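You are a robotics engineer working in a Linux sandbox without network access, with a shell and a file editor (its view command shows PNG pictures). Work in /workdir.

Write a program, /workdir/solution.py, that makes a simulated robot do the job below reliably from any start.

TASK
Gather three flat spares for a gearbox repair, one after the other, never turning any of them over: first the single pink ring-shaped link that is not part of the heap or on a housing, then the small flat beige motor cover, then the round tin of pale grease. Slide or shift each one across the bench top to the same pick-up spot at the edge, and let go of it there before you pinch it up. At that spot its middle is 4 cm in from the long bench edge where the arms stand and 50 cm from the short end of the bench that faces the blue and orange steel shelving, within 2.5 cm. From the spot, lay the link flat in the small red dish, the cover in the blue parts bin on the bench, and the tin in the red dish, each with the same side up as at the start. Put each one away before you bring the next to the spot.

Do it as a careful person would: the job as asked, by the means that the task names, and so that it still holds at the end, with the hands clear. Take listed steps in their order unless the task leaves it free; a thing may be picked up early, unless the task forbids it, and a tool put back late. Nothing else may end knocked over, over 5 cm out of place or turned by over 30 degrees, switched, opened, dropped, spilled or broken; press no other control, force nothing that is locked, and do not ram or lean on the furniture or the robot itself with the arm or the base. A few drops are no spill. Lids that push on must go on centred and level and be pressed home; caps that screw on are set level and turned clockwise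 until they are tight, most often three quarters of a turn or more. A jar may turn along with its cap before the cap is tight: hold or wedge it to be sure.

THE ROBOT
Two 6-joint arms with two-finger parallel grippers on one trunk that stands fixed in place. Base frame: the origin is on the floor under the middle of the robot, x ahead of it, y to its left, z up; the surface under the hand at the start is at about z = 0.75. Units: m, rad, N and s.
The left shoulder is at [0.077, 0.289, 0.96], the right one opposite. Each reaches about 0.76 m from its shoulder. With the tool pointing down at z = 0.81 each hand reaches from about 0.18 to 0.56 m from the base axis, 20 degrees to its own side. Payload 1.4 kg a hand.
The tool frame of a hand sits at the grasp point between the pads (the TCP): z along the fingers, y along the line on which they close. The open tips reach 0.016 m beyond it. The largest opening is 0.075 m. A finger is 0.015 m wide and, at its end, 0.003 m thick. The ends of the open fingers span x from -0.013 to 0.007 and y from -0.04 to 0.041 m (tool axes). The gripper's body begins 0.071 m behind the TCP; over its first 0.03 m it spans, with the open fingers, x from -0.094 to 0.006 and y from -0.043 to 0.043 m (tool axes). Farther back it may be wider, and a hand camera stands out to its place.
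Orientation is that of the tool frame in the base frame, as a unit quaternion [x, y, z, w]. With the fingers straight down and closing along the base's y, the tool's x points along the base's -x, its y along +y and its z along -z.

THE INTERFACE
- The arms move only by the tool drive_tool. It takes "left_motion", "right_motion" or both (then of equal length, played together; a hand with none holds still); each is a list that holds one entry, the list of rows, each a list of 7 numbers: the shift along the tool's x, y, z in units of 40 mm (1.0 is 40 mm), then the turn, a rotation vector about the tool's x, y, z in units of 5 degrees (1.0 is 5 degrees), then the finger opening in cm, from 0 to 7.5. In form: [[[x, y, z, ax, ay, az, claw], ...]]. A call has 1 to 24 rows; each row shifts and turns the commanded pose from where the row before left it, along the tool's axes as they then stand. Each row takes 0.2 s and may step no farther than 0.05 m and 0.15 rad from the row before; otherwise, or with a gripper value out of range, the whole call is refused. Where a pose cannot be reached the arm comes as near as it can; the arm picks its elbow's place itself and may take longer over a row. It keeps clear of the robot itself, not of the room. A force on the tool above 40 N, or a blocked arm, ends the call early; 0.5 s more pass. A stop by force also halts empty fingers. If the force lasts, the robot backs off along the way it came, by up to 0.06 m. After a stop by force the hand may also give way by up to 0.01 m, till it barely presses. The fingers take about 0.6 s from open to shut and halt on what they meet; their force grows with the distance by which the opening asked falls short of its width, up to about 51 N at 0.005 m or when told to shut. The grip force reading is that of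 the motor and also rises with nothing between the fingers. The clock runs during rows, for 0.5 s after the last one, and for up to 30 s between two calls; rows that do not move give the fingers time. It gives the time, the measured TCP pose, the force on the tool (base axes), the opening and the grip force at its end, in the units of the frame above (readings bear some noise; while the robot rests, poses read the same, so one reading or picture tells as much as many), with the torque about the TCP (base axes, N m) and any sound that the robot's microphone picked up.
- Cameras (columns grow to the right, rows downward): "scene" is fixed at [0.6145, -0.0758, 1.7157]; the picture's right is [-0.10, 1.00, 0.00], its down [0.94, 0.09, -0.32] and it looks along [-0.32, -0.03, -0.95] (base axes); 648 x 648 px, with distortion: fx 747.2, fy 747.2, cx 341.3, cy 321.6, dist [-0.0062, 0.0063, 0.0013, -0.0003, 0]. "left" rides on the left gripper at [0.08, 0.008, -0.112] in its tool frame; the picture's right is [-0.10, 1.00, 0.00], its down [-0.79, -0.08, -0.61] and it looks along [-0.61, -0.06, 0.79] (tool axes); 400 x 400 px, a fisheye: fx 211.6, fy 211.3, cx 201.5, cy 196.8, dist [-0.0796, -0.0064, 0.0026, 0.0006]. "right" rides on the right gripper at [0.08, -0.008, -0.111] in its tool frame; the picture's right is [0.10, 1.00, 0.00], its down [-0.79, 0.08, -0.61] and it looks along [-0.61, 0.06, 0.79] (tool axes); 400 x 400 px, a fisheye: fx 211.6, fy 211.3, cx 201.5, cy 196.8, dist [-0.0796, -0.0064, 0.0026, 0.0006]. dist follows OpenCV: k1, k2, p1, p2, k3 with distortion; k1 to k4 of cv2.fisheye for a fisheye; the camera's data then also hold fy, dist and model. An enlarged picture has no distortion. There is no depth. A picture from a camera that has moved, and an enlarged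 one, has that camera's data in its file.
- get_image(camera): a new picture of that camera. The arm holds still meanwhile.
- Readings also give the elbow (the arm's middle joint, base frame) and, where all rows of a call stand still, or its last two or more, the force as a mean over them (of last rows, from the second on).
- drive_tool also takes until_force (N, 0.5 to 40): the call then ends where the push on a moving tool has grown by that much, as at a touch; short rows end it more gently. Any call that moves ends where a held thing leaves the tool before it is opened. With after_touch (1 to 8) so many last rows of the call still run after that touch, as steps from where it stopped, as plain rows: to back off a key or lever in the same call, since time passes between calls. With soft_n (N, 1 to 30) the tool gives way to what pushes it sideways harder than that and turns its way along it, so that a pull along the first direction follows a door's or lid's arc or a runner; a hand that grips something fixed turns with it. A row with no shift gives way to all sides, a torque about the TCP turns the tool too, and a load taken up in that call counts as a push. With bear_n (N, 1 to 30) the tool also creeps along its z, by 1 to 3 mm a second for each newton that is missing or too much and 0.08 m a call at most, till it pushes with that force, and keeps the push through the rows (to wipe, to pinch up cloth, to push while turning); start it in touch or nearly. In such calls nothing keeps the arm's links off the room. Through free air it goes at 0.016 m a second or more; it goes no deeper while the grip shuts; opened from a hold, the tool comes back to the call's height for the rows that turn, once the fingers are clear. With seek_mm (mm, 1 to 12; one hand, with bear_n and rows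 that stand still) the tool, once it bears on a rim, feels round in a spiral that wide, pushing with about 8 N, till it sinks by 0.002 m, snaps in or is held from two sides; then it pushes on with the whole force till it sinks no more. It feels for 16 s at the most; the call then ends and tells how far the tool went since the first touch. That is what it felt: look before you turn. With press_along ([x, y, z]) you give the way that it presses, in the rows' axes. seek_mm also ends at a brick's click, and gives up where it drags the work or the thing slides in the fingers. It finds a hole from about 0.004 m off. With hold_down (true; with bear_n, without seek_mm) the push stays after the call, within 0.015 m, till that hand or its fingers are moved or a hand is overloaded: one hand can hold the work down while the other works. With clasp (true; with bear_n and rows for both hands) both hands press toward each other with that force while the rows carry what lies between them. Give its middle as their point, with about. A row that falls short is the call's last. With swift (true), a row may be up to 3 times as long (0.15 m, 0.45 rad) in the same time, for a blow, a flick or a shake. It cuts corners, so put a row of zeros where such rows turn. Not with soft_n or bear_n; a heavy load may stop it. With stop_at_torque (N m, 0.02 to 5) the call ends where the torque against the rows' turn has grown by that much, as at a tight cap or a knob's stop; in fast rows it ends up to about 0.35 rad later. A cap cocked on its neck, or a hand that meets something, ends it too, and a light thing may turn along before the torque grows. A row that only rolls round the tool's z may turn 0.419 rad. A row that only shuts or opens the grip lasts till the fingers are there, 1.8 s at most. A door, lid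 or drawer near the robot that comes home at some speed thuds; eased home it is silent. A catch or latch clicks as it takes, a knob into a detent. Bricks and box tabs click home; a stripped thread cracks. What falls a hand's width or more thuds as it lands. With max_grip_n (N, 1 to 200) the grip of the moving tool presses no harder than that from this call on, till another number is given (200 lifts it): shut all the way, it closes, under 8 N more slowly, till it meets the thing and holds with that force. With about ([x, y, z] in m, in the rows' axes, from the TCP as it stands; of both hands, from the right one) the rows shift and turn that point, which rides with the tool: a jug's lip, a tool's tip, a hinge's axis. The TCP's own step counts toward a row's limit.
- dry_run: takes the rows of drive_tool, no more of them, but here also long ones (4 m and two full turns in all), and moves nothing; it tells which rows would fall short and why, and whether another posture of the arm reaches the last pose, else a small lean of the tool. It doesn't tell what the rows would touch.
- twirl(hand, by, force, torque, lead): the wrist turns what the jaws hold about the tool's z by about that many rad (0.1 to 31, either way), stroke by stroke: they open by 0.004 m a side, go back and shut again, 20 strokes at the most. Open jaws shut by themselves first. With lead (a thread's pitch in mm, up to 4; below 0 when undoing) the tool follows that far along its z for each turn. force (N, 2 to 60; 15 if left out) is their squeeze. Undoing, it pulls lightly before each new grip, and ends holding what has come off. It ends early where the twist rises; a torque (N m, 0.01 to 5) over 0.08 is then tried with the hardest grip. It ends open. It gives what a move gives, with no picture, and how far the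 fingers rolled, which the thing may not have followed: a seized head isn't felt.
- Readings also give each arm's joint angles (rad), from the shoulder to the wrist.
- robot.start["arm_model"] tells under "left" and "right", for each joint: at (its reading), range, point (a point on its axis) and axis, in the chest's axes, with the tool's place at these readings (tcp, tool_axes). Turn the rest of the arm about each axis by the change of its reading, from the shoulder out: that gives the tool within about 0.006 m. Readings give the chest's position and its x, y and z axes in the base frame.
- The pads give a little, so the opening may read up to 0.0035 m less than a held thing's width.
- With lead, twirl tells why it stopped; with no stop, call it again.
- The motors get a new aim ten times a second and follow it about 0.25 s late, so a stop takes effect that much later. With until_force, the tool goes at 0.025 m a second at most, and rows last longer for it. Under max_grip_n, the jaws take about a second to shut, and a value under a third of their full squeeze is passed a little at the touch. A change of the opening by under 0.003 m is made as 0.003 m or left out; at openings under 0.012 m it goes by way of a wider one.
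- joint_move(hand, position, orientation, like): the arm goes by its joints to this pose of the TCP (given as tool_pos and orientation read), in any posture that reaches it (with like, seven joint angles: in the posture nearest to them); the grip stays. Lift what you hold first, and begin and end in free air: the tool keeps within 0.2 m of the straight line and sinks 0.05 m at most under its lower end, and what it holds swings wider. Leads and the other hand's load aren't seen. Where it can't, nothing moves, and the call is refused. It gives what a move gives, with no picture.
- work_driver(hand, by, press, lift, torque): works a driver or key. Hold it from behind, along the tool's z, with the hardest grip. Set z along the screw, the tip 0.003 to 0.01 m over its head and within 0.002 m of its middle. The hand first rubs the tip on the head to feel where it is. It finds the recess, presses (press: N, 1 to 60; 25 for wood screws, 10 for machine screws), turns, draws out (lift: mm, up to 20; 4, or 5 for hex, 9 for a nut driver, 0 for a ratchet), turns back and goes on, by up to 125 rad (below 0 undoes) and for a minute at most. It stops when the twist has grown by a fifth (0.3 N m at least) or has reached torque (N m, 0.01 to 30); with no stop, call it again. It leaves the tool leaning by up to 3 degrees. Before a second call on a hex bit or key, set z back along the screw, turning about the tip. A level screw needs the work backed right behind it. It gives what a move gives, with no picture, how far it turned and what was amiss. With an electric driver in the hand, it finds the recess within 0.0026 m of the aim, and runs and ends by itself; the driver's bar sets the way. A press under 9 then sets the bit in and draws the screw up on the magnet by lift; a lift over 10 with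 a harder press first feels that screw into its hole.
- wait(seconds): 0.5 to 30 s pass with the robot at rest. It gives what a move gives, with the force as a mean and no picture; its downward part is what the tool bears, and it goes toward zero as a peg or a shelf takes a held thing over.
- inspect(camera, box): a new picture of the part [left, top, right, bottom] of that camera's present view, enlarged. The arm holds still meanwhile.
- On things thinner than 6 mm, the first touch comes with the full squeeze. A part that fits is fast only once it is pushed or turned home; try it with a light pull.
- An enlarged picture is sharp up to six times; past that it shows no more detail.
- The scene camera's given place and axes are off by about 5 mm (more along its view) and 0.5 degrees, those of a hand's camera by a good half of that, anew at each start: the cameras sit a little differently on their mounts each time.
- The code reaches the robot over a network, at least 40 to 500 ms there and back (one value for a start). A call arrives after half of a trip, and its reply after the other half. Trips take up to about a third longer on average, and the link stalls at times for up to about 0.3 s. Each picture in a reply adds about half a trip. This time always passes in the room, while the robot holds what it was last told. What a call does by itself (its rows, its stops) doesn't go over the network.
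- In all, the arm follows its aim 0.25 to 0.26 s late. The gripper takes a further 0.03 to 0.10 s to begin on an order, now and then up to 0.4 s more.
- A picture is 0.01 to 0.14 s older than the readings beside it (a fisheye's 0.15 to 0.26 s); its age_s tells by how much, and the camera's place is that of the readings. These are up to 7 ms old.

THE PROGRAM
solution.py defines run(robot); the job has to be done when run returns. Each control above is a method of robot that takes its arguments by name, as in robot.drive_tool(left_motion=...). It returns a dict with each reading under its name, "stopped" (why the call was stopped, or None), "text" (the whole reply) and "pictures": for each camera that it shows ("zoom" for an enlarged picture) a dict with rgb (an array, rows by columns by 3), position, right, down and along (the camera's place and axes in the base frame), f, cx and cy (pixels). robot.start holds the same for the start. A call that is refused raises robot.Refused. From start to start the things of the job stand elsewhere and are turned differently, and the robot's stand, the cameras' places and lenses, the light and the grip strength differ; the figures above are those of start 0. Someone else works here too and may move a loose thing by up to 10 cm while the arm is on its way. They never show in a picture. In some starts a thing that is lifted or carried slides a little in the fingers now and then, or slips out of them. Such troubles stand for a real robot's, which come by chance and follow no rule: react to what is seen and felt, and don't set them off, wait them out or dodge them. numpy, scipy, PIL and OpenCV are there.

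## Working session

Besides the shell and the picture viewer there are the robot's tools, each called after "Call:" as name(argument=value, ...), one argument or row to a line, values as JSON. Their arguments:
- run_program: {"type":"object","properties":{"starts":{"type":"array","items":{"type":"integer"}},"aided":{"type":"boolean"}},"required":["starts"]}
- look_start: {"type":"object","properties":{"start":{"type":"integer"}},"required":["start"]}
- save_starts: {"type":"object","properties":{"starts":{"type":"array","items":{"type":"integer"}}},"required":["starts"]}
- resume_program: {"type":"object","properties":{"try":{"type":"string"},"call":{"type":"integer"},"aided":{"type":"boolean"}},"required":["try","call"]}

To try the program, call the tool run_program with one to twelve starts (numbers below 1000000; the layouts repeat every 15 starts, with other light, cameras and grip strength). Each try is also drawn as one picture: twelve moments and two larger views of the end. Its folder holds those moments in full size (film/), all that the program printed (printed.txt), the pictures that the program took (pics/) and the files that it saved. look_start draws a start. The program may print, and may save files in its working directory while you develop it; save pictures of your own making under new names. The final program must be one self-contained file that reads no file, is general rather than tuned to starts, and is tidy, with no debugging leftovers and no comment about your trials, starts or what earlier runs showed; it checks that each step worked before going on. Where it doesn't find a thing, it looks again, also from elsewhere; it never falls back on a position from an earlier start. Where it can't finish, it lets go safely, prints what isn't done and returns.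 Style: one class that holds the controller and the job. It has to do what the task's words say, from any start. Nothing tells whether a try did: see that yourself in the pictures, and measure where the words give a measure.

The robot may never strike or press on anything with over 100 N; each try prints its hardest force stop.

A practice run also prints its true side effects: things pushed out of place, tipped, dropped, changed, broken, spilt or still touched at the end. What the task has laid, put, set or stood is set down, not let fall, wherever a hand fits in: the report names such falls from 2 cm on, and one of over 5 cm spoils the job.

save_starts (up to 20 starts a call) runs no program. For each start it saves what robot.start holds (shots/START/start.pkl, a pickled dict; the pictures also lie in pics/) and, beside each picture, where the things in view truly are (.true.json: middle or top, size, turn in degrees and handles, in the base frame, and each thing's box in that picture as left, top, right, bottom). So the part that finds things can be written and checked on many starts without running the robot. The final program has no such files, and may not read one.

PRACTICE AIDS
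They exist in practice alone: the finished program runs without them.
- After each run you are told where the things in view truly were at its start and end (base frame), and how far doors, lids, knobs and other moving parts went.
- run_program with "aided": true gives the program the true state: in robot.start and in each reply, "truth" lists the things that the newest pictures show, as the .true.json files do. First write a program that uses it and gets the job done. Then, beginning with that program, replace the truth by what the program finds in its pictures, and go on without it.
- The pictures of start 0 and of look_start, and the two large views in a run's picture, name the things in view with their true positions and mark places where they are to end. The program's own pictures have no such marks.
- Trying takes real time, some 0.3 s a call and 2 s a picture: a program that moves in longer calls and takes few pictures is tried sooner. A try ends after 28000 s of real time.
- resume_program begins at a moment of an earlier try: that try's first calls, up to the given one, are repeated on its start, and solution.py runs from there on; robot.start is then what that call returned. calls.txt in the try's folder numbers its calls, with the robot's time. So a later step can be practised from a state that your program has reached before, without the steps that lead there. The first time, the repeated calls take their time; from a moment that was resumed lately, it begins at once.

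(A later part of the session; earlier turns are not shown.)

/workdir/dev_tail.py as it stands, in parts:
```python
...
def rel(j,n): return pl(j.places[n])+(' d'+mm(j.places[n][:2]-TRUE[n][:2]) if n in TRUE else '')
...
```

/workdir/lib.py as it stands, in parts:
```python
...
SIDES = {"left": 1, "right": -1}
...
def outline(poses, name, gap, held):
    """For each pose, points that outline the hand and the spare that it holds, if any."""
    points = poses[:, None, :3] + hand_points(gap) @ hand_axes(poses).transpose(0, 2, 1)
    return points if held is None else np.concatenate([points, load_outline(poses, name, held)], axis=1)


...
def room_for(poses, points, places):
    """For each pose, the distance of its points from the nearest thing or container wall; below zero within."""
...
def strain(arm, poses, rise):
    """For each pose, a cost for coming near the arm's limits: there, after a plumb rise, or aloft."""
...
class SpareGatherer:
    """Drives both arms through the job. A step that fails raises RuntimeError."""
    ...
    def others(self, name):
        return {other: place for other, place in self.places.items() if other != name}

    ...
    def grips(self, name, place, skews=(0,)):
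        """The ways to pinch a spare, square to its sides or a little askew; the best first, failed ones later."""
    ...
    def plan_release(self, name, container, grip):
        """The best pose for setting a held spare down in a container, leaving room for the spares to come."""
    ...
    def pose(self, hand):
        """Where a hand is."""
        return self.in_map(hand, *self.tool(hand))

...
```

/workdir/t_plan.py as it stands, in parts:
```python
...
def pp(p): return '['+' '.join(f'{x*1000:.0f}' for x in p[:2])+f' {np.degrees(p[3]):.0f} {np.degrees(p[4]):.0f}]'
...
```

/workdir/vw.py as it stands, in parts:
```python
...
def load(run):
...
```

Call:
run_program(
  starts=[15,16,19,20,22,26,27,29,33,38,40,44],
  aided=true,
)

```text
start 15: the program ran to its end; ended at 359 s after 286 calls; force stops 0; side effects: none; picture: runs/018_start15/film.png
truly, at the start (base frame, m): crank link middle [0.416, -0.078, 0.752], turned 80.0 degrees; bare bench strip top [0.395, 0.25, 0.75], turned 90.0 degrees; reject dish top [0.484, 0.013, 0.754], turned 74.0 degrees; motor cover middle [0.291, -0.012, 0.756], turned -152.0 degrees; pin bin top [0.555, -0.252, 0.754], turned 93.0 degrees; grease tin middle [0.35, 0.065, 0.76], turned -95.0 degrees; reject dish middle [0.484, 0.013, 0.762], turned 74.0 degrees; pin bin middle [0.555, -0.252, 0.787], turned 93.0 degrees
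truly, at the end (base frame, m): crank link middle [0.477, -0.009, 0.756], turned 136.0 degrees; bare bench strip top [0.395, 0.25, 0.75], turned 90.0 degrees; reject dish top [0.484, 0.013, 0.754], turned 74.0 degrees; motor cover middle [0.509, -0.256, 0.76], turned -176.0 degrees; pin bin top [0.555, -0.252, 0.754], turned 93.0 degrees; grease tin middle [0.493, 0.028, 0.764], turned 38.0 degrees; pin bin middle [0.555, -0.252, 0.787], turned 93.0 degrees; bare housing middle [0.611, 0.396, 0.761], turned 81.0 degrees
truly, parts that move: count key slides from 0 (shut) to 2 (open) mm: -0 at the start, -0 to -0 on the way, -0 at the end
Trouble with the tin: the left hand stopped (stopped in row 7 (left hand): the held thing left the tool; the commanded pose is now the measured one).
The link lies in the dish.
The cover lies in the bin.
The tin lies in the dish.

start 16: the program ran to its end; ended at 412 s after 287 calls; force stops 0; side effects: none; picture: runs/018_start16/film.png
truly, at the start (base frame, m): crank link middle [0.449, -0.081, 0.752], turned 90.0 degrees; bare bench strip top [0.395, 0.3, 0.75], turned 90.0 degrees; reject dish top [0.488, -0.008, 0.754], turned -75.0 degrees; motor cover middle [0.39, -0.049, 0.756], turned -35.0 degrees; pin bin top [0.535, -0.21, 0.754], turned 101.0 degrees; grease tin middle [0.322, 0.156, 0.76], turned 158.0 degrees; pin bin middle [0.535, -0.21, 0.787], turned 101.0 degrees; reject dish middle [0.488, -0.008, 0.762], turned -75.0 degrees; marker pen middle [0.66, 0.03, 0.759], turned 102.0 degrees
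truly, at the end (base frame, m): crank link middle [0.497, -0.04, 0.756], turned -33.0 degrees; bare bench strip top [0.395, 0.3, 0.75], turned 90.0 degrees; reject dish top [0.492, -0.008, 0.754], turned -73.0 degrees; motor cover middle [0.494, -0.219, 0.76], turned -168.0 degrees; pin bin top [0.535, -0.21, 0.754], turned 101.0 degrees; grease tin middle [0.487, 0.001, 0.764], turned 137.0 degrees; bare housing middle [0.611, 0.446, 0.761], turned 81.0 degrees; pin bin middle [0.535, -0.21, 0.787], turned 101.0 degrees
truly, parts that move: count key slides from 0 (shut) to 2 (open) mm: -0 at the start, -0 to -0 on the way, -0 at the end; zero key slides from 0 (shut) to 2 (open) mm: -0 at the start, -0 to -0 on the way, -0 at the end; contact arm turns from -4 (shut) to 100 (open) degrees: 100 at the start, 100 to 100 on the way, 100 at the end
The link lies in the dish.
The cover lies in the bin.
The tin lies in the dish.

start 19: the program ran to its end; ended at 311 s after 267 calls; force stops 0; side effects: none; picture: runs/018_start19/film.png
truly, at the start (base frame, m): crank link middle [0.362, -0.142, 0.752], turned -179.0 degrees; bare bench strip top [0.345, 0.3, 0.75], turned 90.0 degrees; reject dish top [0.427, 0.019, 0.754], turned 58.0 degrees; motor cover middle [0.266, 0.013, 0.756], turned 40.0 degrees; pin bin top [0.508, -0.19, 0.754], turned -5.0 degrees; grease tin middle [0.316, 0.084, 0.76], turned 87.0 degrees; reject dish middle [0.427, 0.019, 0.762], turned 58.0 degrees; pin bin middle [0.508, -0.19, 0.787], turned -5.0 degrees; marker pen middle [0.61, 0.03, 0.759], turned 102.0 degrees; rubber stamp middle [0.65, -0.32, 0.789], turned -180.0 degrees; ink pad middle [0.575, -0.425, 0.758], turned 90.0 degrees
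truly, at the end (base frame, m): crank link middle [0.41, 0.0, 0.756], turned 119.0 degrees; bare bench strip top [0.345, 0.3, 0.75], turned 90.0 degrees; reject dish top [0.427, 0.019, 0.754], turned 58.0 degrees; motor cover middle [0.512, -0.156, 0.76], turned -95.0 degrees; pin bin top [0.508, -0.19, 0.754], turned -5.0 degrees; grease tin middle [0.431, 0.027, 0.764], turned -5.0 degrees; bare housing middle [0.561, 0.446, 0.761], turned 81.0 degrees; ink pad middle [0.575, -0.425, 0.758], turned 90.0 degrees; pin bin middle [0.508, -0.19, 0.787], turned -5.0 degrees
truly, parts that move: count key slides from 0 (shut) to 2 (open) mm: -0 at the start, -0 to -0 on the way, -0 at the end; zero key slides from 0 (shut) to 2 (open) mm: -0 at the start, -0 to -0 on the way, -0 at the end; contact arm turns from -4 (shut) to 100 (open) degrees: 100 at the start, 100 to 100 on the way, 100 at the end
The link lies in the dish.
The cover lies in the bin.
The tin lies in the dish.

start 20: the program ran to its end; ended at 282 s after 247 calls; force stops 0; side effects: none; picture: runs/018_start20/film.png
truly, at the start (base frame, m): crank link middle [0.371, -0.053, 0.752], turned -104.0 degrees; bare bench strip top [0.345, 0.35, 0.75], turned 90.0 degrees; reject dish top [0.45, 0.075, 0.754], turned 62.0 degrees; motor cover middle [0.232, 0.078, 0.756], turned -60.0 degrees; pin bin top [0.564, -0.122, 0.754], turned 112.0 degrees; grease tin middle [0.314, 0.101, 0.76], turned -28.0 degrees; reject dish middle [0.45, 0.075, 0.762], turned 62.0 degrees; pin bin middle [0.564, -0.122, 0.787], turned 112.0 degrees; marker pen middle [0.61, 0.08, 0.759], turned 102.0 degrees; rubber stamp middle [0.65, -0.27, 0.789], turned -180.0 degrees; ink pad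 middle [0.575, -0.375, 0.758], turned 90.0 degrees
truly, at the end (base frame, m): crank link middle [0.462, 0.096, 0.756], turned -52.0 degrees; bare bench strip top [0.345, 0.35, 0.75], turned 90.0 degrees; reject dish top [0.448, 0.081, 0.754], turned 62.0 degrees; motor cover middle [0.526, -0.139, 0.76], turned -158.0 degrees; pin bin top [0.564, -0.122, 0.754], turned 112.0 degrees; grease tin middle [0.442, 0.068, 0.764], turned 90.0 degrees; bare housing middle [0.561, 0.496, 0.761], turned 81.0 degrees; ink pad middle [0.575, -0.375, 0.758], turned 90.0 degrees
truly, parts that move: count key slides from 0 (shut) to 2 (open) mm: -0 at the start, -0 to -0 on the way, -0 at the end; zero key slides from 0 (shut) to 2 (open) mm: -0 at the start, -0 to -0 on the way, -0 at the end; contact arm turns from -4 (shut) to 100 (open) degrees: 100 at the start, 100 to 100 on the way, 100 at the end
The link lies in the dish.
The cover lies in the bin.
The tin lies in the dish.

start 22: the program ran to its end; ended at 310 s after 247 calls; force stops 0; side effects: none; picture: runs/018_start22/film.png
truly, at the start (base frame, m): crank link middle [0.436, -0.006, 0.752], turned 150.0 degrees; bare bench strip top [0.395, 0.3, 0.75], turned 90.0 degrees; reject dish top [0.494, 0.077, 0.754], turned 21.0 degrees; motor cover middle [0.339, 0.055, 0.756], turned -74.0 degrees; pin bin top [0.615, -0.157, 0.754], turned 97.0 degrees; grease tin middle [0.334, 0.164, 0.76], turned 25.0 degrees; reject dish middle [0.494, 0.077, 0.762], turned 21.0 degrees; pin bin middle [0.615, -0.157, 0.787], turned 97.0 degrees; marker pen middle [0.66, 0.03, 0.759], turned 102.0 degrees
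truly, at the end (base frame, m): crank link middle [0.468, 0.071, 0.756], turned 82.0 degrees; bare bench strip top [0.395, 0.3, 0.75], turned 90.0 degrees; reject dish top [0.491, 0.076, 0.754], turned 21.0 degrees; motor cover middle [0.573, -0.165, 0.76], turned -173.0 degrees; pin bin top [0.615, -0.157, 0.754], turned 97.0 degrees; grease tin middle [0.504, 0.08, 0.764], turned 119.0 degrees; bare housing middle [0.611, 0.446, 0.761], turned 81.0 degrees
truly, parts that move: count key slides from 0 (shut) to 2 (open) mm: -0 at the start, -0 to -0 on the way, -0 at the end; zero key slides from 0 (shut) to 2 (open) mm: -0 at the start, -0 to -0 on the way, -0 at the end; contact arm turns from -4 (shut) to 100 (open) degrees: 100 at the start, 100 to 100 on the way, 100 at the end
The link lies in the dish.
The cover lies in the bin.
The tin lies in the dish.

start 26: the program ran to its end; ended at 347 s after 273 calls; force stops 0; side effects: none; picture: runs/018_start26/film.png
truly, at the start (base frame, m): crank link middle [0.442, -0.117, 0.752], turned -162.0 degrees; bare bench strip top [0.395, 0.25, 0.75], turned 90.0 degrees; reject dish top [0.505, 0.048, 0.754], turned -85.0 degrees; motor cover middle [0.412, -0.05, 0.756], turned 125.0 degrees; pin bin top [0.594, -0.228, 0.754], turned 75.0 degrees; grease tin middle [0.39, 0.17, 0.76], turned 144.0 degrees; reject dish middle [0.505, 0.048, 0.762], turned -85.0 degrees; pin bin middle [0.594, -0.228, 0.787], turned 75.0 degrees; rubber stamp middle [0.7, -0.37, 0.789], turned -180.0 degrees
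truly, at the end (base frame, m): crank link middle [0.513, 0.073, 0.756], turned -24.0 degrees; bare bench strip top [0.395, 0.25, 0.75], turned 90.0 degrees; reject dish top [0.505, 0.048, 0.754], turned -85.0 degrees; motor cover middle [0.551, -0.22, 0.76], turned -15.0 degrees; pin bin top [0.594, -0.228, 0.754], turned 75.0 degrees; grease tin middle [0.506, 0.038, 0.764], turned -144.0 degrees; bare housing middle [0.611, 0.396, 0.761], turned 81.0 degrees
truly, parts that move: zero key slides from 0 (shut) to 2 (open) mm: -0 at the start, -0 to -0 on the way, -0 at the end; count key slides from 0 (shut) to 2 (open) mm: -0 at the start, -0 to -0 on the way, -0 at the end; contact arm turns from -4 (shut) to 100 (open) degrees: 100 at the start, 100 to 100 on the way, 100 at the end
The link lies in the dish.
The cover lies in the bin.
The tin lies in the dish.

start 27: the program ran to its end; ended at 319 s after 281 calls; force stops 0; side effects: none; picture: runs/018_start27/film.png
truly, at the start (base frame, m): crank link middle [0.371, -0.095, 0.752], turned 133.0 degrees; bare bench strip top [0.345, 0.3, 0.75], turned 90.0 degrees; reject dish top [0.437, 0.015, 0.754], turned -114.0 degrees; motor cover middle [0.256, 0.061, 0.756], turned 7.0 degrees; pin bin top [0.508, -0.232, 0.754], turned 170.0 degrees; grease tin middle [0.248, 0.144, 0.76], turned 68.0 degrees; reject dish middle [0.437, 0.015, 0.762], turned -114.0 degrees; pin bin middle [0.508, -0.232, 0.787], turned 170.0 degrees; marker pen middle [0.61, 0.03, 0.759], turned 102.0 degrees
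truly, at the end (base frame, m): crank link middle [0.424, -0.003, 0.756], turned 126.0 degrees; bare bench strip top [0.345, 0.3, 0.75], turned 90.0 degrees; reject dish top [0.437, 0.014, 0.754], turned -114.0 degrees; motor cover middle [0.5, -0.266, 0.76], turned 80.0 degrees; pin bin top [0.508, -0.232, 0.754], turned 170.0 degrees; grease tin middle [0.442, 0.023, 0.764], turned 135.0 degrees; pin bin middle [0.508, -0.232, 0.787], turned 170.0 degrees; bare housing middle [0.561, 0.446, 0.761], turned 81.0 degrees; ink pad middle [0.575, -0.425, 0.758], turned 90.0 degrees
truly, parts that move: count key slides from 0 (shut) to 2 (open) mm: -0 at the start, -0 to -0 on the way, -0 at the end; zero key slides from 0 (shut) to 2 (open) mm: -0 at the start, -0 to -0 on the way, -0 at the end; contact arm turns from -4 (shut) to 100 (open) degrees: 100 at the start, 100 to 100 on the way, 100 at the end
The link lies in the dish.
The cover lies in the bin.
The tin lies in the dish.

start 29: the program ran to its end; ended at 321 s after 277 calls; force stops 0; side effects: none; picture: runs/018_start29/film.png
truly, at the start (base frame, m): crank link middle [0.386, -0.169, 0.752], turned 74.0 degrees; bare bench strip top [0.345, 0.3, 0.75], turned 90.0 degrees; reject dish top [0.433, 0.063, 0.754], turned -98.0 degrees; motor cover middle [0.305, 0.011, 0.756], turned 8.0 degrees; pin bin top [0.606, -0.186, 0.754], turned -177.0 degrees; grease tin middle [0.323, 0.121, 0.76], turned 136.0 degrees; reject dish middle [0.433, 0.063, 0.762], turned -98.0 degrees; pin bin middle [0.606, -0.186, 0.787], turned -177.0 degrees; marker pen middle [0.61, 0.03, 0.759], turned 102.0 degrees; rubber stamp middle [0.65, -0.32, 0.789], turned -180.0 degrees
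truly, at the end (base frame, m): crank link middle [0.43, 0.042, 0.756], turned 143.0 degrees; bare bench strip top [0.345, 0.3, 0.75], turned 90.0 degrees; reject dish top [0.433, 0.064, 0.754], turned -98.0 degrees; motor cover middle [0.579, -0.224, 0.76], turned 2.0 degrees; pin bin top [0.606, -0.186, 0.754], turned -177.0 degrees; grease tin middle [0.438, 0.079, 0.764], turned 156.0 degrees; bare housing middle [0.561, 0.446, 0.761], turned 81.0 degrees; ink pad middle [0.575, -0.425, 0.758], turned 90.0 degrees
truly, parts that move: count key slides from 0 (shut) to 2 (open) mm: -0 at the start, -0 to -0 on the way, -0 at the end; zero key slides from 0 (shut) to 2 (open) mm: -0 at the start, -0 to -0 on the way, -0 at the end; contact arm turns from -4 (shut) to 100 (open) degrees: 100 at the start, 100 to 100 on the way, 100 at the end
The link lies in the dish.
The cover lies in the bin.
The tin lies in the dish.

start 33: the program ran to its end; ended at 324 s after 260 calls; force stops 0; side effects: none; picture: runs/018_start33/film.png
truly, at the start (base frame, m): crank link middle [0.313, -0.159, 0.752], turned -90.0 degrees; bare bench strip top [0.345, 0.25, 0.75], turned 90.0 degrees; reject dish top [0.426, -0.05, 0.754], turned 170.0 degrees; motor cover middle [0.257, 0.021, 0.756], turned -39.0 degrees; pin bin top [0.484, -0.285, 0.754], turned -74.0 degrees; grease tin middle [0.289, 0.094, 0.76], turned -31.0 degrees; pin bin middle [0.484, -0.285, 0.787], turned -74.0 degrees; reject dish middle [0.426, -0.05, 0.762], turned 170.0 degrees; rubber stamp middle [0.65, -0.37, 0.789], turned -180.0 degrees; ink pad middle [0.575, -0.475, 0.758], turned 90.0 degrees; marker pen middle [0.61, -0.02, 0.759], turned 102.0 degrees
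truly, at the end (base frame, m): crank link middle [0.448, -0.06, 0.756], turned -129.0 degrees; bare bench strip top [0.345, 0.25, 0.75], turned 90.0 degrees; reject dish top [0.427, -0.05, 0.754], turned 170.0 degrees; motor cover middle [0.445, -0.299, 0.76], turned 17.0 degrees; pin bin top [0.484, -0.285, 0.754], turned -74.0 degrees; grease tin middle [0.415, -0.05, 0.764], turned -24.0 degrees; pin bin middle [0.484, -0.285, 0.787], turned -74.0 degrees; bare housing middle [0.561, 0.396, 0.761], turned 81.0 degrees; ink pad middle [0.575, -0.475, 0.758], turned 90.0 degrees
truly, parts that move: count key slides from 0 (shut) to 2 (open) mm: -0 at the start, -0 to -0 on the way, -0 at the end; zero key slides from 0 (shut) to 2 (open) mm: -0 at the start, -0 to -0 on the way, -0 at the end
The link lies in the dish.
The cover lies in the bin.
The tin lies in the dish.

start 38: the program ran to its end; ended at 304 s after 257 calls; force stops 0; side effects: none; picture: runs/018_start38/film.png
truly, at the start (base frame, m): crank link middle [0.37, -0.091, 0.752], turned -95.0 degrees; bare bench strip top [0.345, 0.3, 0.75], turned 90.0 degrees; reject dish top [0.455, 0.132, 0.754], turned 29.0 degrees; motor cover middle [0.265, 0.083, 0.756], turned 77.0 degrees; pin bin top [0.511, -0.14, 0.754], turned -84.0 degrees; grease tin middle [0.312, 0.195, 0.76], turned 73.0 degrees; reject dish middle [0.455, 0.132, 0.762], turned 29.0 degrees; pin bin middle [0.511, -0.14, 0.787], turned -84.0 degrees; marker pen middle [0.61, 0.03, 0.759], turned 102.0 degrees; rubber stamp middle [0.65, -0.32, 0.789], turned -180.0 degrees
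truly, at the end (base frame, m): crank link middle [0.478, 0.141, 0.756], turned -89.0 degrees; bare bench strip top [0.345, 0.3, 0.75], turned 90.0 degrees; reject dish top [0.455, 0.132, 0.754], turned 29.0 degrees; motor cover middle [0.476, -0.143, 0.76], turned 5.0 degrees; pin bin top [0.511, -0.14, 0.754], turned -84.0 degrees; grease tin middle [0.444, 0.127, 0.764], turned 115.0 degrees; bare housing middle [0.561, 0.446, 0.761], turned 81.0 degrees; ink pad middle [0.575, -0.425, 0.758], turned 90.0 degrees
The link lies in the dish.
The cover lies in the bin.
The tin lies in the dish.

start 40: the program ran to its end; ended at 627 s after 392 calls; force stops 0; side effects: reject dish was pushed out of place; reject dish was dropped, not set down; picture: runs/018_start40/film.png
truly, at the start (base frame, m): crank link middle [0.344, -0.167, 0.752], turned -48.0 degrees; bare bench strip top [0.345, 0.25, 0.75], turned 90.0 degrees; reject dish top [0.471, -0.06, 0.754], turned -33.0 degrees; motor cover middle [0.262, 0.037, 0.756], turned 87.0 degrees; pin bin top [0.509, -0.246, 0.754], turned -80.0 degrees; grease tin middle [0.325, 0.059, 0.76], turned 105.0 degrees; pin bin middle [0.509, -0.246, 0.787], turned -80.0 degrees; reject dish middle [0.471, -0.06, 0.762], turned -33.0 degrees; rubber stamp middle [0.65, -0.37, 0.789], turned -180.0 degrees; ink pad middle [0.575, -0.475, 0.758], turned 90.0 degrees; marker pen middle [0.61, -0.02, 0.759], turned 102.0 degrees
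truly, at the end (base frame, m): bare bench strip top [0.345, 0.25, 0.75], turned 90.0 degrees; reject dish top [0.282, -0.142, 0.757], turned 123.0 degrees; motor cover middle [0.468, -0.256, 0.76], turned 11.0 degrees; pin bin top [0.511, -0.246, 0.754], turned -81.0 degrees; grease tin middle [0.308, -0.303, 0.76], turned 170.0 degrees; reject dish middle [0.283, -0.142, 0.765], turned 123.0 degrees; bare housing middle [0.561, 0.396, 0.761], turned 81.0 degrees; pin bin middle [0.511, -0.246, 0.787], turned -81.0 degrees; ink pad middle [0.575, -0.475, 0.758], turned 90.0 degrees; bare housing middle [0.559, 0.647, 0.761], turned 94.0 degrees; screw tray middle [0.615, 0.525, 0.758], turned 93.0 degrees
truly, parts that move: zero key slides from 0 (shut) to 2 (open) mm: -0 at the start, -0 to -0 on the way, -0 at the end; count key slides from 0 (shut) to 2 (open) mm: -0 at the start, -0 to -0 on the way, -0 at the end
Trouble with the tin: the dish cannot be seen.
Trouble with the tin: the dish cannot be seen.
Trouble with the tin: the dish cannot be seen.
Trouble with the tin: the dish cannot be seen.
Trouble with the tin: the dish cannot be seen.
Trouble with the tin: the dish cannot be seen.
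The link lies in the dish.
The cover lies in the bin.
The tin lies in the dish.

start 44: the program ran to its end; ended at 289 s after 253 calls; force stops 0; side effects: none; picture: runs/018_start44/film.png
truly, at the start (base frame, m): crank link middle [0.386, -0.169, 0.752], turned 74.0 degrees; bare bench strip top [0.345, 0.3, 0.75], turned 90.0 degrees; reject dish top [0.433, 0.063, 0.754], turned -98.0 degrees; motor cover middle [0.305, 0.011, 0.756], turned 8.0 degrees; pin bin top [0.606, -0.186, 0.754], turned -177.0 degrees; grease tin middle [0.323, 0.121, 0.76], turned 136.0 degrees; reject dish middle [0.433, 0.063, 0.762], turned -98.0 degrees; pin bin middle [0.606, -0.186, 0.787], turned -177.0 degrees; rubber stamp middle [0.65, -0.32, 0.789], turned -180.0 degrees; ink pad middle [0.575, -0.425, 0.758], turned 90.0 degrees; marker pen middle [0.61, 0.03, 0.759], turned 102.0 degrees
truly, at the end (base frame, m): crank link middle [0.425, 0.046, 0.756], turned 142.0 degrees; bare bench strip top [0.345, 0.3, 0.75], turned 90.0 degrees; reject dish top [0.434, 0.067, 0.754], turned -98.0 degrees; motor cover middle [0.58, -0.225, 0.76], turned 3.0 degrees; pin bin top [0.606, -0.186, 0.754], turned -177.0 degrees; grease tin middle [0.436, 0.078, 0.764], turned 75.0 degrees; bare housing middle [0.561, 0.446, 0.761], turned 81.0 degrees; ink pad middle [0.575, -0.425, 0.758], turned 90.0 degrees
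truly, parts that move: count key slides from 0 (shut) to 2 (open) mm: -0 at the start, -0 to -0 on the way, -0 at the end; zero key slides from 0 (shut) to 2 (open) mm: -0 at the start, -0 to -0 on the way, -0 at the end; contact arm turns from -4 (shut) to 100 (open) degrees: 100 at the start, 100 to 100 on the way, 100 at the end
The link lies in the dish.
The cover lies in the bin.
The tin lies in the dish.
```

```bash
cd /workdir; python summ.py runs/018_start*; sed -n '/== put_away tin/,$p' runs/018_start40/dev.txt | grep -v "survey\|inspect" | cut -c1-230 | head -75
```

```text
018_start15 t358 F12 | link -23,1,z756,t0 cover -2,46,z760,t0 tin 17,-5,z764,t0 | moved dish 0/0 bin 0/0 
     sli link err 7 lift 0 tilt 1  put link drop 0 z 756 t0/1  sli cover err 4 lift 2 tilt 4  put cover drop 0 z 760 t0/3  sli tin err 1 lift 0 tilt 1
     put tin @205 !! the left hand stopped (stopped in row 7 (left hand): the held thing le -> [298. -92. 760.] t0
     sli tin err 1 lift 1 tilt 1  put tin drop 2 z 764 t0/1
018_start16 t410 F10 | link 32,-5,z756,t0 cover -1,42,z760,t0 tin -10,-2,z764,t0 | moved dish 4/2 bin 0/0 
     sli link err 3 lift 3 tilt 2  put link drop 0 z 756 t0/1  sli cover err 6 lift 1 tilt 1  put cover drop 0 z 760 t0/3  sli tin err 5 lift 1 tilt 2  put tin drop 0 z 764 t0/2
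018_start19 t311 F11 | link -25,4,z756,t0 cover 1,34,z760,t0 tin 9,1,z764,t0 | moved dish 0/0 bin 0/0 
     sli link err 18 lift 0 tilt 2  sli link err 3 lift 0 tilt 1  put link drop 2 z 756 t0/5  sli cover err 2 lift 1 tilt 2  put cover drop 2 z 760 t0/5  sli tin err 6 lift 1 tilt 1  put tin drop 3 z 764 t0/4
018_start20 t282 F11 | link 20,-5,z756,t0 cover -2,42,z760,t0 tin -14,-1,z764,t0 | moved dish 6/0 bin 0/0 
     sli link err 6 lift 0 tilt 2  put link drop 0 z 756 t0/2  sli cover err 6 lift 1 tilt 2  put cover drop 1 z 760 t0/4  sli tin err 4 lift 1 tilt 2  put tin drop 2 z 764 t0/1
018_start22 t310 F11 | link -23,4,z756,t0 cover -3,43,z760,t0 tin 14,-1,z764,t0 | moved dish 3/0 bin 0/0 
     sli link err 10 lift 0 tilt 2  put link drop 0 z 756 t0/1  sli cover err 12 lift 2 tilt 1  put cover drop 0 z 760 t0/3  sli tin err 6 lift 2 tilt 1  put tin drop 0 z 764 t0/3
018_start26 t347 F12 | link -24,10,z756,t0 cover -3,44,z760,t0 tin 10,0,z764,t0 | moved dish 0/0 bin 0/0 
     sli link err 3 lift 0 tilt 2  put link drop 1 z 756 t0/2  sli cover err 6 lift 1 tilt 2  put cover drop 1 z 760 t0/3  sli tin err 5 lift 1 tilt 2  put tin drop 1 z 764 t0/1
018_start27 t319 F11 | link 21,-5,z756,t0 cover 2,35,z760,t0 tin -10,1,z764,t0 | moved dish 1/0 bin 0/0 
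     sli link err 8 lift 0 tilt 2  put link drop 1 z 756 t0/4  sli cover err 4 lift 3 tilt 1  put cover drop 0 z 760 t0/2  sli tin err 1 lift 1 tilt 2  put tin drop 0 z 764 t0/3
018_start29 t320 F10 | link 22,0,z756,t0 cover 29,37,z760,t0 tin -16,3,z764,t0 | moved dish 1/0 bin 0/0 
     sli link err 6 lift 0 tilt 3  put link drop 0 z 756 t0/2  sli cover err 2 lift 2 tilt 4  put cover drop 2 z 760 t0/5  sli tin err 3 lift 0 tilt 1  put tin drop 0 z 764 t0/2
018_start33 t324 F13 | link -22,6,z756,t0 cover 3,-41,z760,t0 tin 12,2,z764,t0 | moved dish 1/0 bin 0/0 
     sli link err 4 lift 0 tilt 1  put link drop 0 z 756 t0/0  sli cover err 4 lift 1 tilt 1  put cover drop 1 z 760 t0/3  sli tin err 5 lift 0 tilt 1  put tin drop 1 z 764 t0/1
018_start38 t304 F12 | link 24,-3,z756,t0 cover -1,-35,z760,t0 tin -12,1,z764,t0 | moved dish 0/0 bin 0/0 
     sli link err 11 lift 1 tilt 1  put link drop 1 z 756 t0/2  sli cover err 12 lift 3 tilt 3  put cover drop 4 z 760 t0/3  sli tin err 15 lift 1 tilt 2  put tin drop 6 z 764 t0/1
018_start40 t627 F13 | link -12,4,z752,t177 cover 3,-44,z760,t0 tin -149,67,z760,t0 | moved dish 205/156 bin 2/-1 
     sli link err 6 lift 0 tilt 2  put link drop 1 z 756 t0/1  sli cover err 2 lift 2 tilt 1  put cover drop 0 z 760 t0/2  sli tin err 2 lift 1 tilt 1  put tin drop -34 z 798 t2/3
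018_start44 t289 F12 | link 22,-6,z756,t0 cover 28,38,z760,t0 tin -11,0,z764,t0 | moved dish 4/0 bin 0/0 
     sli link err 11 lift 0 tilt 3  put link drop 0 z 756 t0/3  sli cover err 8 lift 2 tilt 4  put cover drop 1 z 760 t0/3  sli tin err 6 lift 1 tilt 1  put tin drop 0 z 764 t0/1
== put_away tin dish
    228 t339 r n13 [250.8 -106.5 796.7 -56 -19] lag [0.3 -1.7 1.8] g57.0/0 F [-1  1  3]  
    229 get_image scene 
   note link () True [453.3 -57.3 754.0 45 1] d[2.3 -8.3] cands 0.97/1.03/0.97 (0.1s)
   note tin () False  cands 0.97/0.58/0.97 (0.1s)
    232 get_image right 
   align right dish,bin,tin,edge d [-3.5 5.7 -1.5] shift [1.9 -0.1 -1.5] turn [-0.4 -3.6  2.2]
   note tin (0.004,) True [250.5 -104.8 750.0 109 1] d[2.5 -3.8] cands 0.97/1.02/0.97 (0.0s)
   note tin () True [250.5 -105.1 750.0 128 1] d[2.5 -4.1] cands 0.97/1.02/0.97 (0.0s)
   hover_over right [250.5 -105.1 759.9 -56 -20] cost 8.4 (2.1s)
== pinch tin
    233 t344 r n4 [247.9 -102.7 782.2 -56 -20] lag [-1.0 -1.0 0.6] g57.0/0 F [0 1 1]  
    234 t345 r n2 [249.5 -104.2 775.5 -56 -20] lag [-0.9 -1.1 1.3] g57.0/0 F [-1  1  3]  
    235 t346 r n2 [251.5 -104.6 770.7 -56 -20] lag [0.5 -0.9 1.7] g57.0/0 F [-1  0  2]  
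    236 t347 r n1 [251.6 -104.1 766.8 -56 -20] lag [1.2 -0.1 1.4] g57.0/0 F [0 1 1]  
    237 t348 r n1 [251.9 -104.2 763.4 -56 -20] lag [2.2 0.3 1.0] g57.0/0 F [0 1 2]  
    238 t350 r n1 [249.5 -105.3 761.4 -56 -20] lag [0.6 -0.2 2.0] g57.0/0 F [0 0 2]  
    239 get_image right 
   note tin () True [250.8 -104.1 750.0 108 1] d[2.8 -3.1] cands 0.98/1.02/0.98 (0.0s)
    240 t353 r n2 [248.8 -105.2 760.7 -56 -20] lag [-0.1 -0.1 1.3] g41.0/7 F [0 0 0]   |tin [245.0 -103.0 760.0] y105 t0
== carry tin
    241 t359 r n24 [325.7 -96.0 777.3 69 -20] lag [-153.8 -20.2 -25.5] g41.0/7 F [0 0 0]   |tin [325.0 -90.0 772.0] y-131 t3
    242 t365 r n24 [475.2 -74.8 803.0 132 -19] lag [-4.3 1.0 0.2] g41.0/7 F [-5 -4  0]   |tin [472.0 -66.0 805.0] y-67 t3
    243 get_image scene 
   note link () False  cands  (0.0s)
    245 get_image right 
   align right dish,bin,edge d [-4.1 3.6 1.1] shift [-2.2 3.5 -0.5] turn [ 0.2 -2.5  2.6]
   note dish (0.004,) True [470.6 -66.4 750.0 147 1] d[-0.4 -6.4] cands 0.67/0.93/0.67 (0.0s)
   note link (0.004,) False  cands  (0.1s)
    246 t369 r n2 [475.8 -74.1 802.8 132 -19] lag [-4.6 0.9 -0.2] g41.0/6 F [-4 -4  0]   |tin [476.0 -68.0 803.0] y-67 t2
    247 t370 r n4 [478.6 -74.5 792.6 132 -19] lag [-4.0 1.5 1.6] g41.0/7 F [-4 -2  1]   |tin [479.0 -69.0 793.0] y-68 t2
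    248 t372 r n3 [481.2 -73.6 783.9 132 -19] lag [-1.9 3.3 2.5] g41.0/8 F [-2  0  0]   |tin [481.0 -68.0 785.0] y-68 t2
    249 t373 r n2 [481.7 -73.2 779.6 132 -19] lag [-0.3 5.0 4.8] g41.0/7 F [0 1 1]   |tin [482.0 -68.0 780.0] y-68 t2
    250 t375 r n2 [479.3 -77.1 771.9 132 -19] lag [-1.4 2.7 2.4] g41.0/6 F [-1  1  0]   |tin [479.0 -72.0 773.0] y-68 t2
    251 t376 r n1 [479.6 -76.4 770.3 132 -19] lag [-1.2 2.6 3.8] g41.0/7 F [-1 -1  2]   |tin [480.0 -71.0 771.0] y-68 t2
    252 t377 r n1 [479.3 -77.0 766.7 132 -19] lag [-1.4 1.7 3.2] g41.0/7 F [-2 -1  0]   |tin [480.0 -72.0 768.0] y-68 t2
    253 t378 r n1 [478.9 -76.6 763.7 132 -19] lag [-1.8 1.4 3.2] g41.0/7 F [-2 -1  1]   |tin [480.0 -72.0 765.0] y-68 t2
    254 t379 r n1 [479.5 -76.6 763.4 132 -19] lag [-1.6 0.9 5.9] g41.0/6 F [-4 -2  2]  
    255 t380 r n1 [480.2 -77.1 762.9 132 -20] lag [-0.9 -0.0 8.4] g41.0/7 F [-4 -4  3]   |link [452.0 -50.0 756.0] y28 t0 |tin [481.0 -73.0 764.0] y-68 t1 |dish [472.0 -61.0 762.0] y-33 t0
    256 t381 r n1 [481.1 -77.0 762.5 132 -20] lag [0.5 -0.7 11.0] g41.0/7 F [-3 -2  3]   |tin [482.0 -73.0 764.0] y-68 t0 |dish [473.0 -61.0 762.0] y-33 t0
    257 t382 r n1 [481.0 -76.9 762.9 132 -20] lag [0.4 -0.6 3.4] g41.0/7 F [-2 -1  2]  
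== release right
    258 t383 r n1 [481.6 -77.8 763.0 132 -20] lag [0.6 -1.0 0.1] g41.0/7 F [ 2  3 -1]  
    259 t385 r n2 [480.1 -78.1 763.5 132 -20] lag [-0.9 -1.3 0.6] g48.6/0 F [-4 -4  0]   |link [451.0 -51.0 756.0] y28 t0 |tin [480.0 -75.0 764.0] y-69 t0 |dish [471.0 -63.0 763.0] y-34 t0
    260 t387 r n5 [474.8 -83.5 788.5 132 -20] lag [-5.5 -5.1 -11.7] g48.6/0 F [ 0  0 -2]   |link [446.0 -56.0 780.0] y28 t2 |tin [475.0 -80.0 788.0] y-69 t2 |dish [466.0 -67.0 787.0] y-34 t2
    261 t388 r n1 [475.9 -82.9 798.9 132 -20] lag [-4.4 -4.5 -11.1] g48.6/0 F [ 0 -1 -2]   |link [446.0 -56.0 790.0] y28 t2 |tin [476.0 -79.0 798.0] y-69 t2 |dish [467.0 -67.0 797.0] y-34 t2
    262 get_image right 
   align right dish,bin,edge d [0.5 -0.6 -0.5] shift [-1.8 2.9 -1.0] turn [ 0.1 -2.5  2.6]
   note tin () False  cands 0.67/1.05/0.67 (0.0s)
== withdraw
    263 t390 r n4 [478.5 -80.8 847.0 132 0] lag [-2.2 -1.9 -8.0] g48.6/0 F [ 9  5 -1]   |link [455.0 -57.0 849.0] y28 t20 |tin [485.0 -83.0 844.0] y-68 t20 |dish [470.0 -64.0 851.0] y-34 t20
    264 t396 r n24 [311.4 -355.6 947.4 33 -0] lag [61.4 94.4 -37.6] g49.8/0 F [6 0 0]   |link [331.0 -342.0 946.0] y-70 t19 |tin [307.0 -363.0 944.0] y-166 t19 |dish [327.0 -351.0 951.0] y-132 t19
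    265 t399 r n10 [249.9 -447.8 983.2 0 -0] lag [-0.1 2.2 -1.8] g50.2/0 F [-3  2 -3]   |link [273.0 -450.0 981.0] y-104 t19 |tin [242.0 -456.0 979.0] y161 t19 |dish [265.0 -457.0 985.0] y-165 t19
== locate
    266 get_image scene 
    267 get_image scene 
    268 t403 r n7 [290.1 -330.7 929.1 0 1] lag [0.1 -0.7 -0.9] g50.2/0 F [0 1 1]   |link [315.0 -330.0 928.0] y-104 t20 |tin [283.0 -335.0 925.0] y160 t20 |dish [307.0 -336.0 932.0] y-166 t20
    269 get_image right 
   align right bin,edge d [5.4 -3.8 1.1] shift [3.6 -0.9 0.1] turn [-2.3 -3.7  2.3]
   note dish () False  cands  (0.0s)
    270 t406 r n8 [307.0 -182.8 911.5 17 -0] lag [-3.0 -2.8 1.5] g50.5/0 F [-3 -2 -2]   |link [324.0 -166.0 908.0] y-87 t19 |tin [295.0 -180.0 906.0] y177 t19 |dish [318.0 -175.0 912.0] y-149 t19
    271 get_image right 
   align right bin,edge d [0.8 3.3 -5.6] shift [4.4 2.4 -5.5] turn [-1.6 -3.4  2.3]
   note dish () False  cands  (0.0s)
    272 t410 r n7 [415.6 -144.4 974.6 0 27] lag [-4.4 -4.4 -5.4] g50.5/0 F [-2 -2 -3]   |link [430.0 -136.0 992.0] y-102 t45 |tin [403.0 -140.0 976.0] y154 t45 |dish [421.0 -143.0 993.0] y-163 t45
    273 get_image right 
   align right bin d [-7.4 1.7 8.5] shift [-3.0 4.1 3.0] turn [-1.5 -3.3  2.9]
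   note dish () False  cands  (0.1s)
    274 t413 r n8 [399.7 -1.4 908.8 22 17] lag [-0.3 -1.4 -1.2] g50.9/0 F [-5 -5 -2]   |link [419.0 15.0 911.0] y-82 t35 |tin [393.0 0.0 900.0] y179 t35 |dish [414.0 5.0 913.0] y-144 t35
    275 get_image right  |tin [393.0 0.0 899.0] y179 t35
   align right bin,edge d [5.3 -1.0 -4.3] shift [2.3 3.1 -1.3] turn [-0.4 -2.7  2.1]
   note dish () False  cands  (0.0s)
    276 t418 r n19 [249.9 -448.1 983.8 -0 0] lag [-0.1 1.9 -1.2] g50.9/0 F [-2  2 -2]   |link [269.0 -450.0 981.0] y-107 t18 |tin [237.0 -455.0 979.0] y161 t18 |dish [261.0 -458.0 986.0] y-166 t18
    277 t420 l n7 [292.6 329.3 930.6 -0 1] lag [2.6 -0.7 0.6] g74.9/0 F [0 0 2]   |link [269.0 -451.0 981.0] y-107 t18 |dish [261.0 -458.0 985.0] y-166 t18
    278 get_image left 
```

View /workdir/runs/018_start40/film.png

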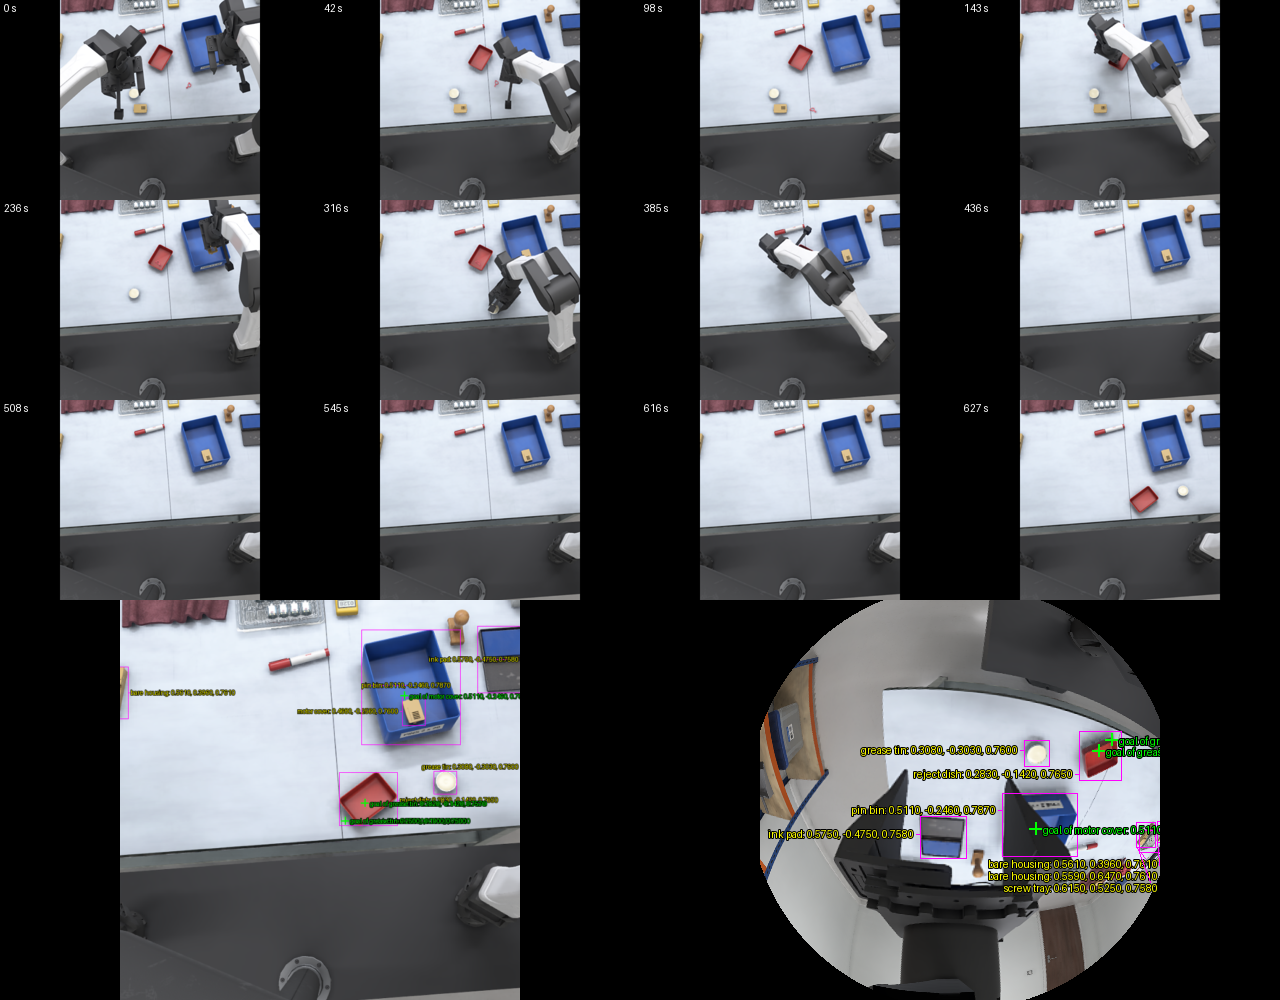

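```bash
cd /workdir && sed -n '/== slide_to_spot tin/,/== pinch/p' runs/018_start40/dev.txt | cut -c1-330; grep -h "hover_over" runs/01[78]_start*/dev.txt | grep -v '!!' | sed 's/.*cost //' | awk '{print $1}' | sort -n | tail -8 | tr '\n' ' '; cat > t_rel2.py <<'E'
from lib import *
import lib, pickle
from t_plan import pp
run='runs/018_start40'; L=pickle.load(open(run+'/log.pkl','rb')); V=pickle.load(open(run+'/views.pkl','rb'))
r=[r for r in V if r[0]=='fit' and r[1]==232][0]
j=SpareGatherer(SimpleNamespace(start=L[0][2])); j.places=dict(r[5]); j.edge=r[2][1]; j.spot=j.places['tin'][:3]
import re
dev=open(run+'/dev.txt').read().split('\n'); dev=dev[:[i for i,l in enumerate(dev) if l.startswith('== put_away tin')][0]]
for h in SIDES:
    m=re.search(r'shift \[(.*?)\] turn \[(.*?)\]',[l for l in dev if 'align '+h in l][-1]); j.arms[h].shift=np.array(m.group(1).split(),float)/1000; j.arms[h].turn=Rotation.from_rotvec(np.array(m.group(2).split(),float),degrees=True).as_matrix()
print({n:pp(p) for n,p in j.places.items()},[a.shift for a in j.arms.values()])
seen=set()
for g in j.grips('tin',j.places['tin']):
    k=(g.hand,g.pose[4])
    if k in seen: continue
    seen.add(k); rel=j.plan_release('tin','dish',g); P=rel.pose[None]; pts=outline(P,'tin',.049,g.held)
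    print(g.hand,pp(g.pose),f'{g.cost:.1f}',pp(rel.pose),f'{rel.cost:.1f} strain {strain(j.arms[g.hand],P,.06)[0]:.1f}',{n:round(room_for(P,pts,{n:p})[0]*1000,1) for n,p in j.others('tin').items()})
E
python t_rel2.py
```

```text
== slide_to_spot tin dish
   plan_slide right [326.6 52.3 759.9 -42 -20] cost 7.4 path [289.7 -25.6 759.9 -42 -20] [252.7 -103.5 759.9 -42 -20] (1.5s)
    188 t283 r n12 [327.8 52.1 800.2 -42 -19] lag [1.2 -0.3 5.3] g55.5/0 F [2 1 1]  
    189 get_image scene 
    190 inspect scene [186, 251, 295, 360] 
   note tin () True [326.1 50.0 750.0 85 1] d[1.1 -9.0] cands 0.96/1.00/0.96 (0.0s)
   survey dish?[470.6 -66.4 750.0 147 1] d[-0.4 -6.4] bin[509.6 -249.9 750.0 10 1] d[0.6 -3.9] link?[454.1 -55.8 754.0 44 1] d[3.1 -6.8] cover[469.1 -259.9 754.0 11 1] d[2.1 -3.9] tin[326.1 50.0 750.0 85 1] d[1.1 -9.0] (0.4s)
    191 get_image right 
   align right bin,tin,edge d [-4.8 -1.9 -1.0] shift [-1.2 -4.2 -4.8] turn [ 1.5 -4.2  2. ]
   note tin () True [326.3 50.1 750.0 127 1] d[1.3 -8.9] cands 0.97/1.02/0.97 (0.0s)
   hover_over right [326.3 50.1 759.9 -42 -20] cost 7.4 (2.1s)
== pinch tin
8.7 8.9 10.0 10.4 10.6 11.1 11.1 13.1 {'dish': '[471 -66 147 57]', 'bin': '[510 -250 10 57]', 'tin': '[251 -105 109 57]'} [array([ 0.0027, -0.0022, -0.01  ]), array([ 0.0053, -0.0057, -0.0001])]
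right [251 -105 -56 -20] 0.2 [460 -59 147 -20] 7.1 strain 1.6 {'dish': np.float64(0.9), 'bin': np.float64(50.0)}
left [251 -105 49 -20] 0.6 [460 -56 -153 -20] 23.4 strain 12.6 {'dish': np.float64(-3.9), 'bin': np.float64(38.1)}
left [251 -105 -71 0] 1.9 [458 -54 -153 0] 27.4 strain 17.7 {'dish': np.float64(-3.0), 'bin': np.float64(46.5)}
right [251 -105 79 -10] 2.6 [465 -60 -63 -10] 7.0 strain 0.0 {'dish': np.float64(-0.7), 'bin': np.float64(2.0)}
left [251 -105 -86 6] 3.3 [487 -73 -33 6] inf strain 208.0 {'dish': np.float64(-2.3), 'bin': np.float64(13.7)}
left [251 -105 -86 12] 3.7 [456 -57 -33 12] 29.2 strain 23.8 {'dish': np.float64(0.9), 'bin': np.float64(37.9)}
left [251 -105 -86 17] 4.2 [456 -57 -33 17] 7.4 strain 1.9 {'dish': np.float64(0.9), 'bin': np.float64(46.4)}
right [251 -105 79 0] 4.6 [459 -61 102 0] 4.5 strain 0.0 {'dish': np.float64(2.0), 'bin': np.float64(50.0)}
left [251 -105 -86 22] 4.6 [459 -60 -78 22] 3.1 strain 0.4 {'dish': np.float64(4.4), 'bin': np.float64(50.0)}
left [251 -105 -86 28] 5.3 [463 -62 -93 28] 2.6 strain 0.3 {'dish': np.float64(5.1), 'bin': np.float64(50.0)}
right [251 -105 79 6] 6.1 [463 -62 57 6] 2.0 strain 0.1 {'dish': np.float64(5.8), 'bin': np.float64(50.0)}
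right [251 -105 79 12] 7.9 [471 -66 87 12] 1.9 strain 0.0 {'dish': np.float64(5.8), 'bin': np.float64(50.0)}
right [251 -105 94 28] 8.0 [474 -69 27 28] 1.9 strain 0.0 {'dish': np.float64(5.8), 'bin': np.float64(42.0)}
right [251 -105 94 22] 8.7 [474 -69 27 22] 1.9 strain 0.0 {'dish': np.float64(5.8), 'bin': np.float64(45.1)}
right [251 -105 94 17] 9.4 [474 -69 27 17] 1.9 strain 0.0 {'dish': np.float64(5.8), 'bin': np.float64(47.6)}
left [251 -105 64 -10] 14.6 [462 -57 -153 -10] 23.4 strain 16.4 {'dish': np.float64(-0.7), 'bin': np.float64(36.5)}
```

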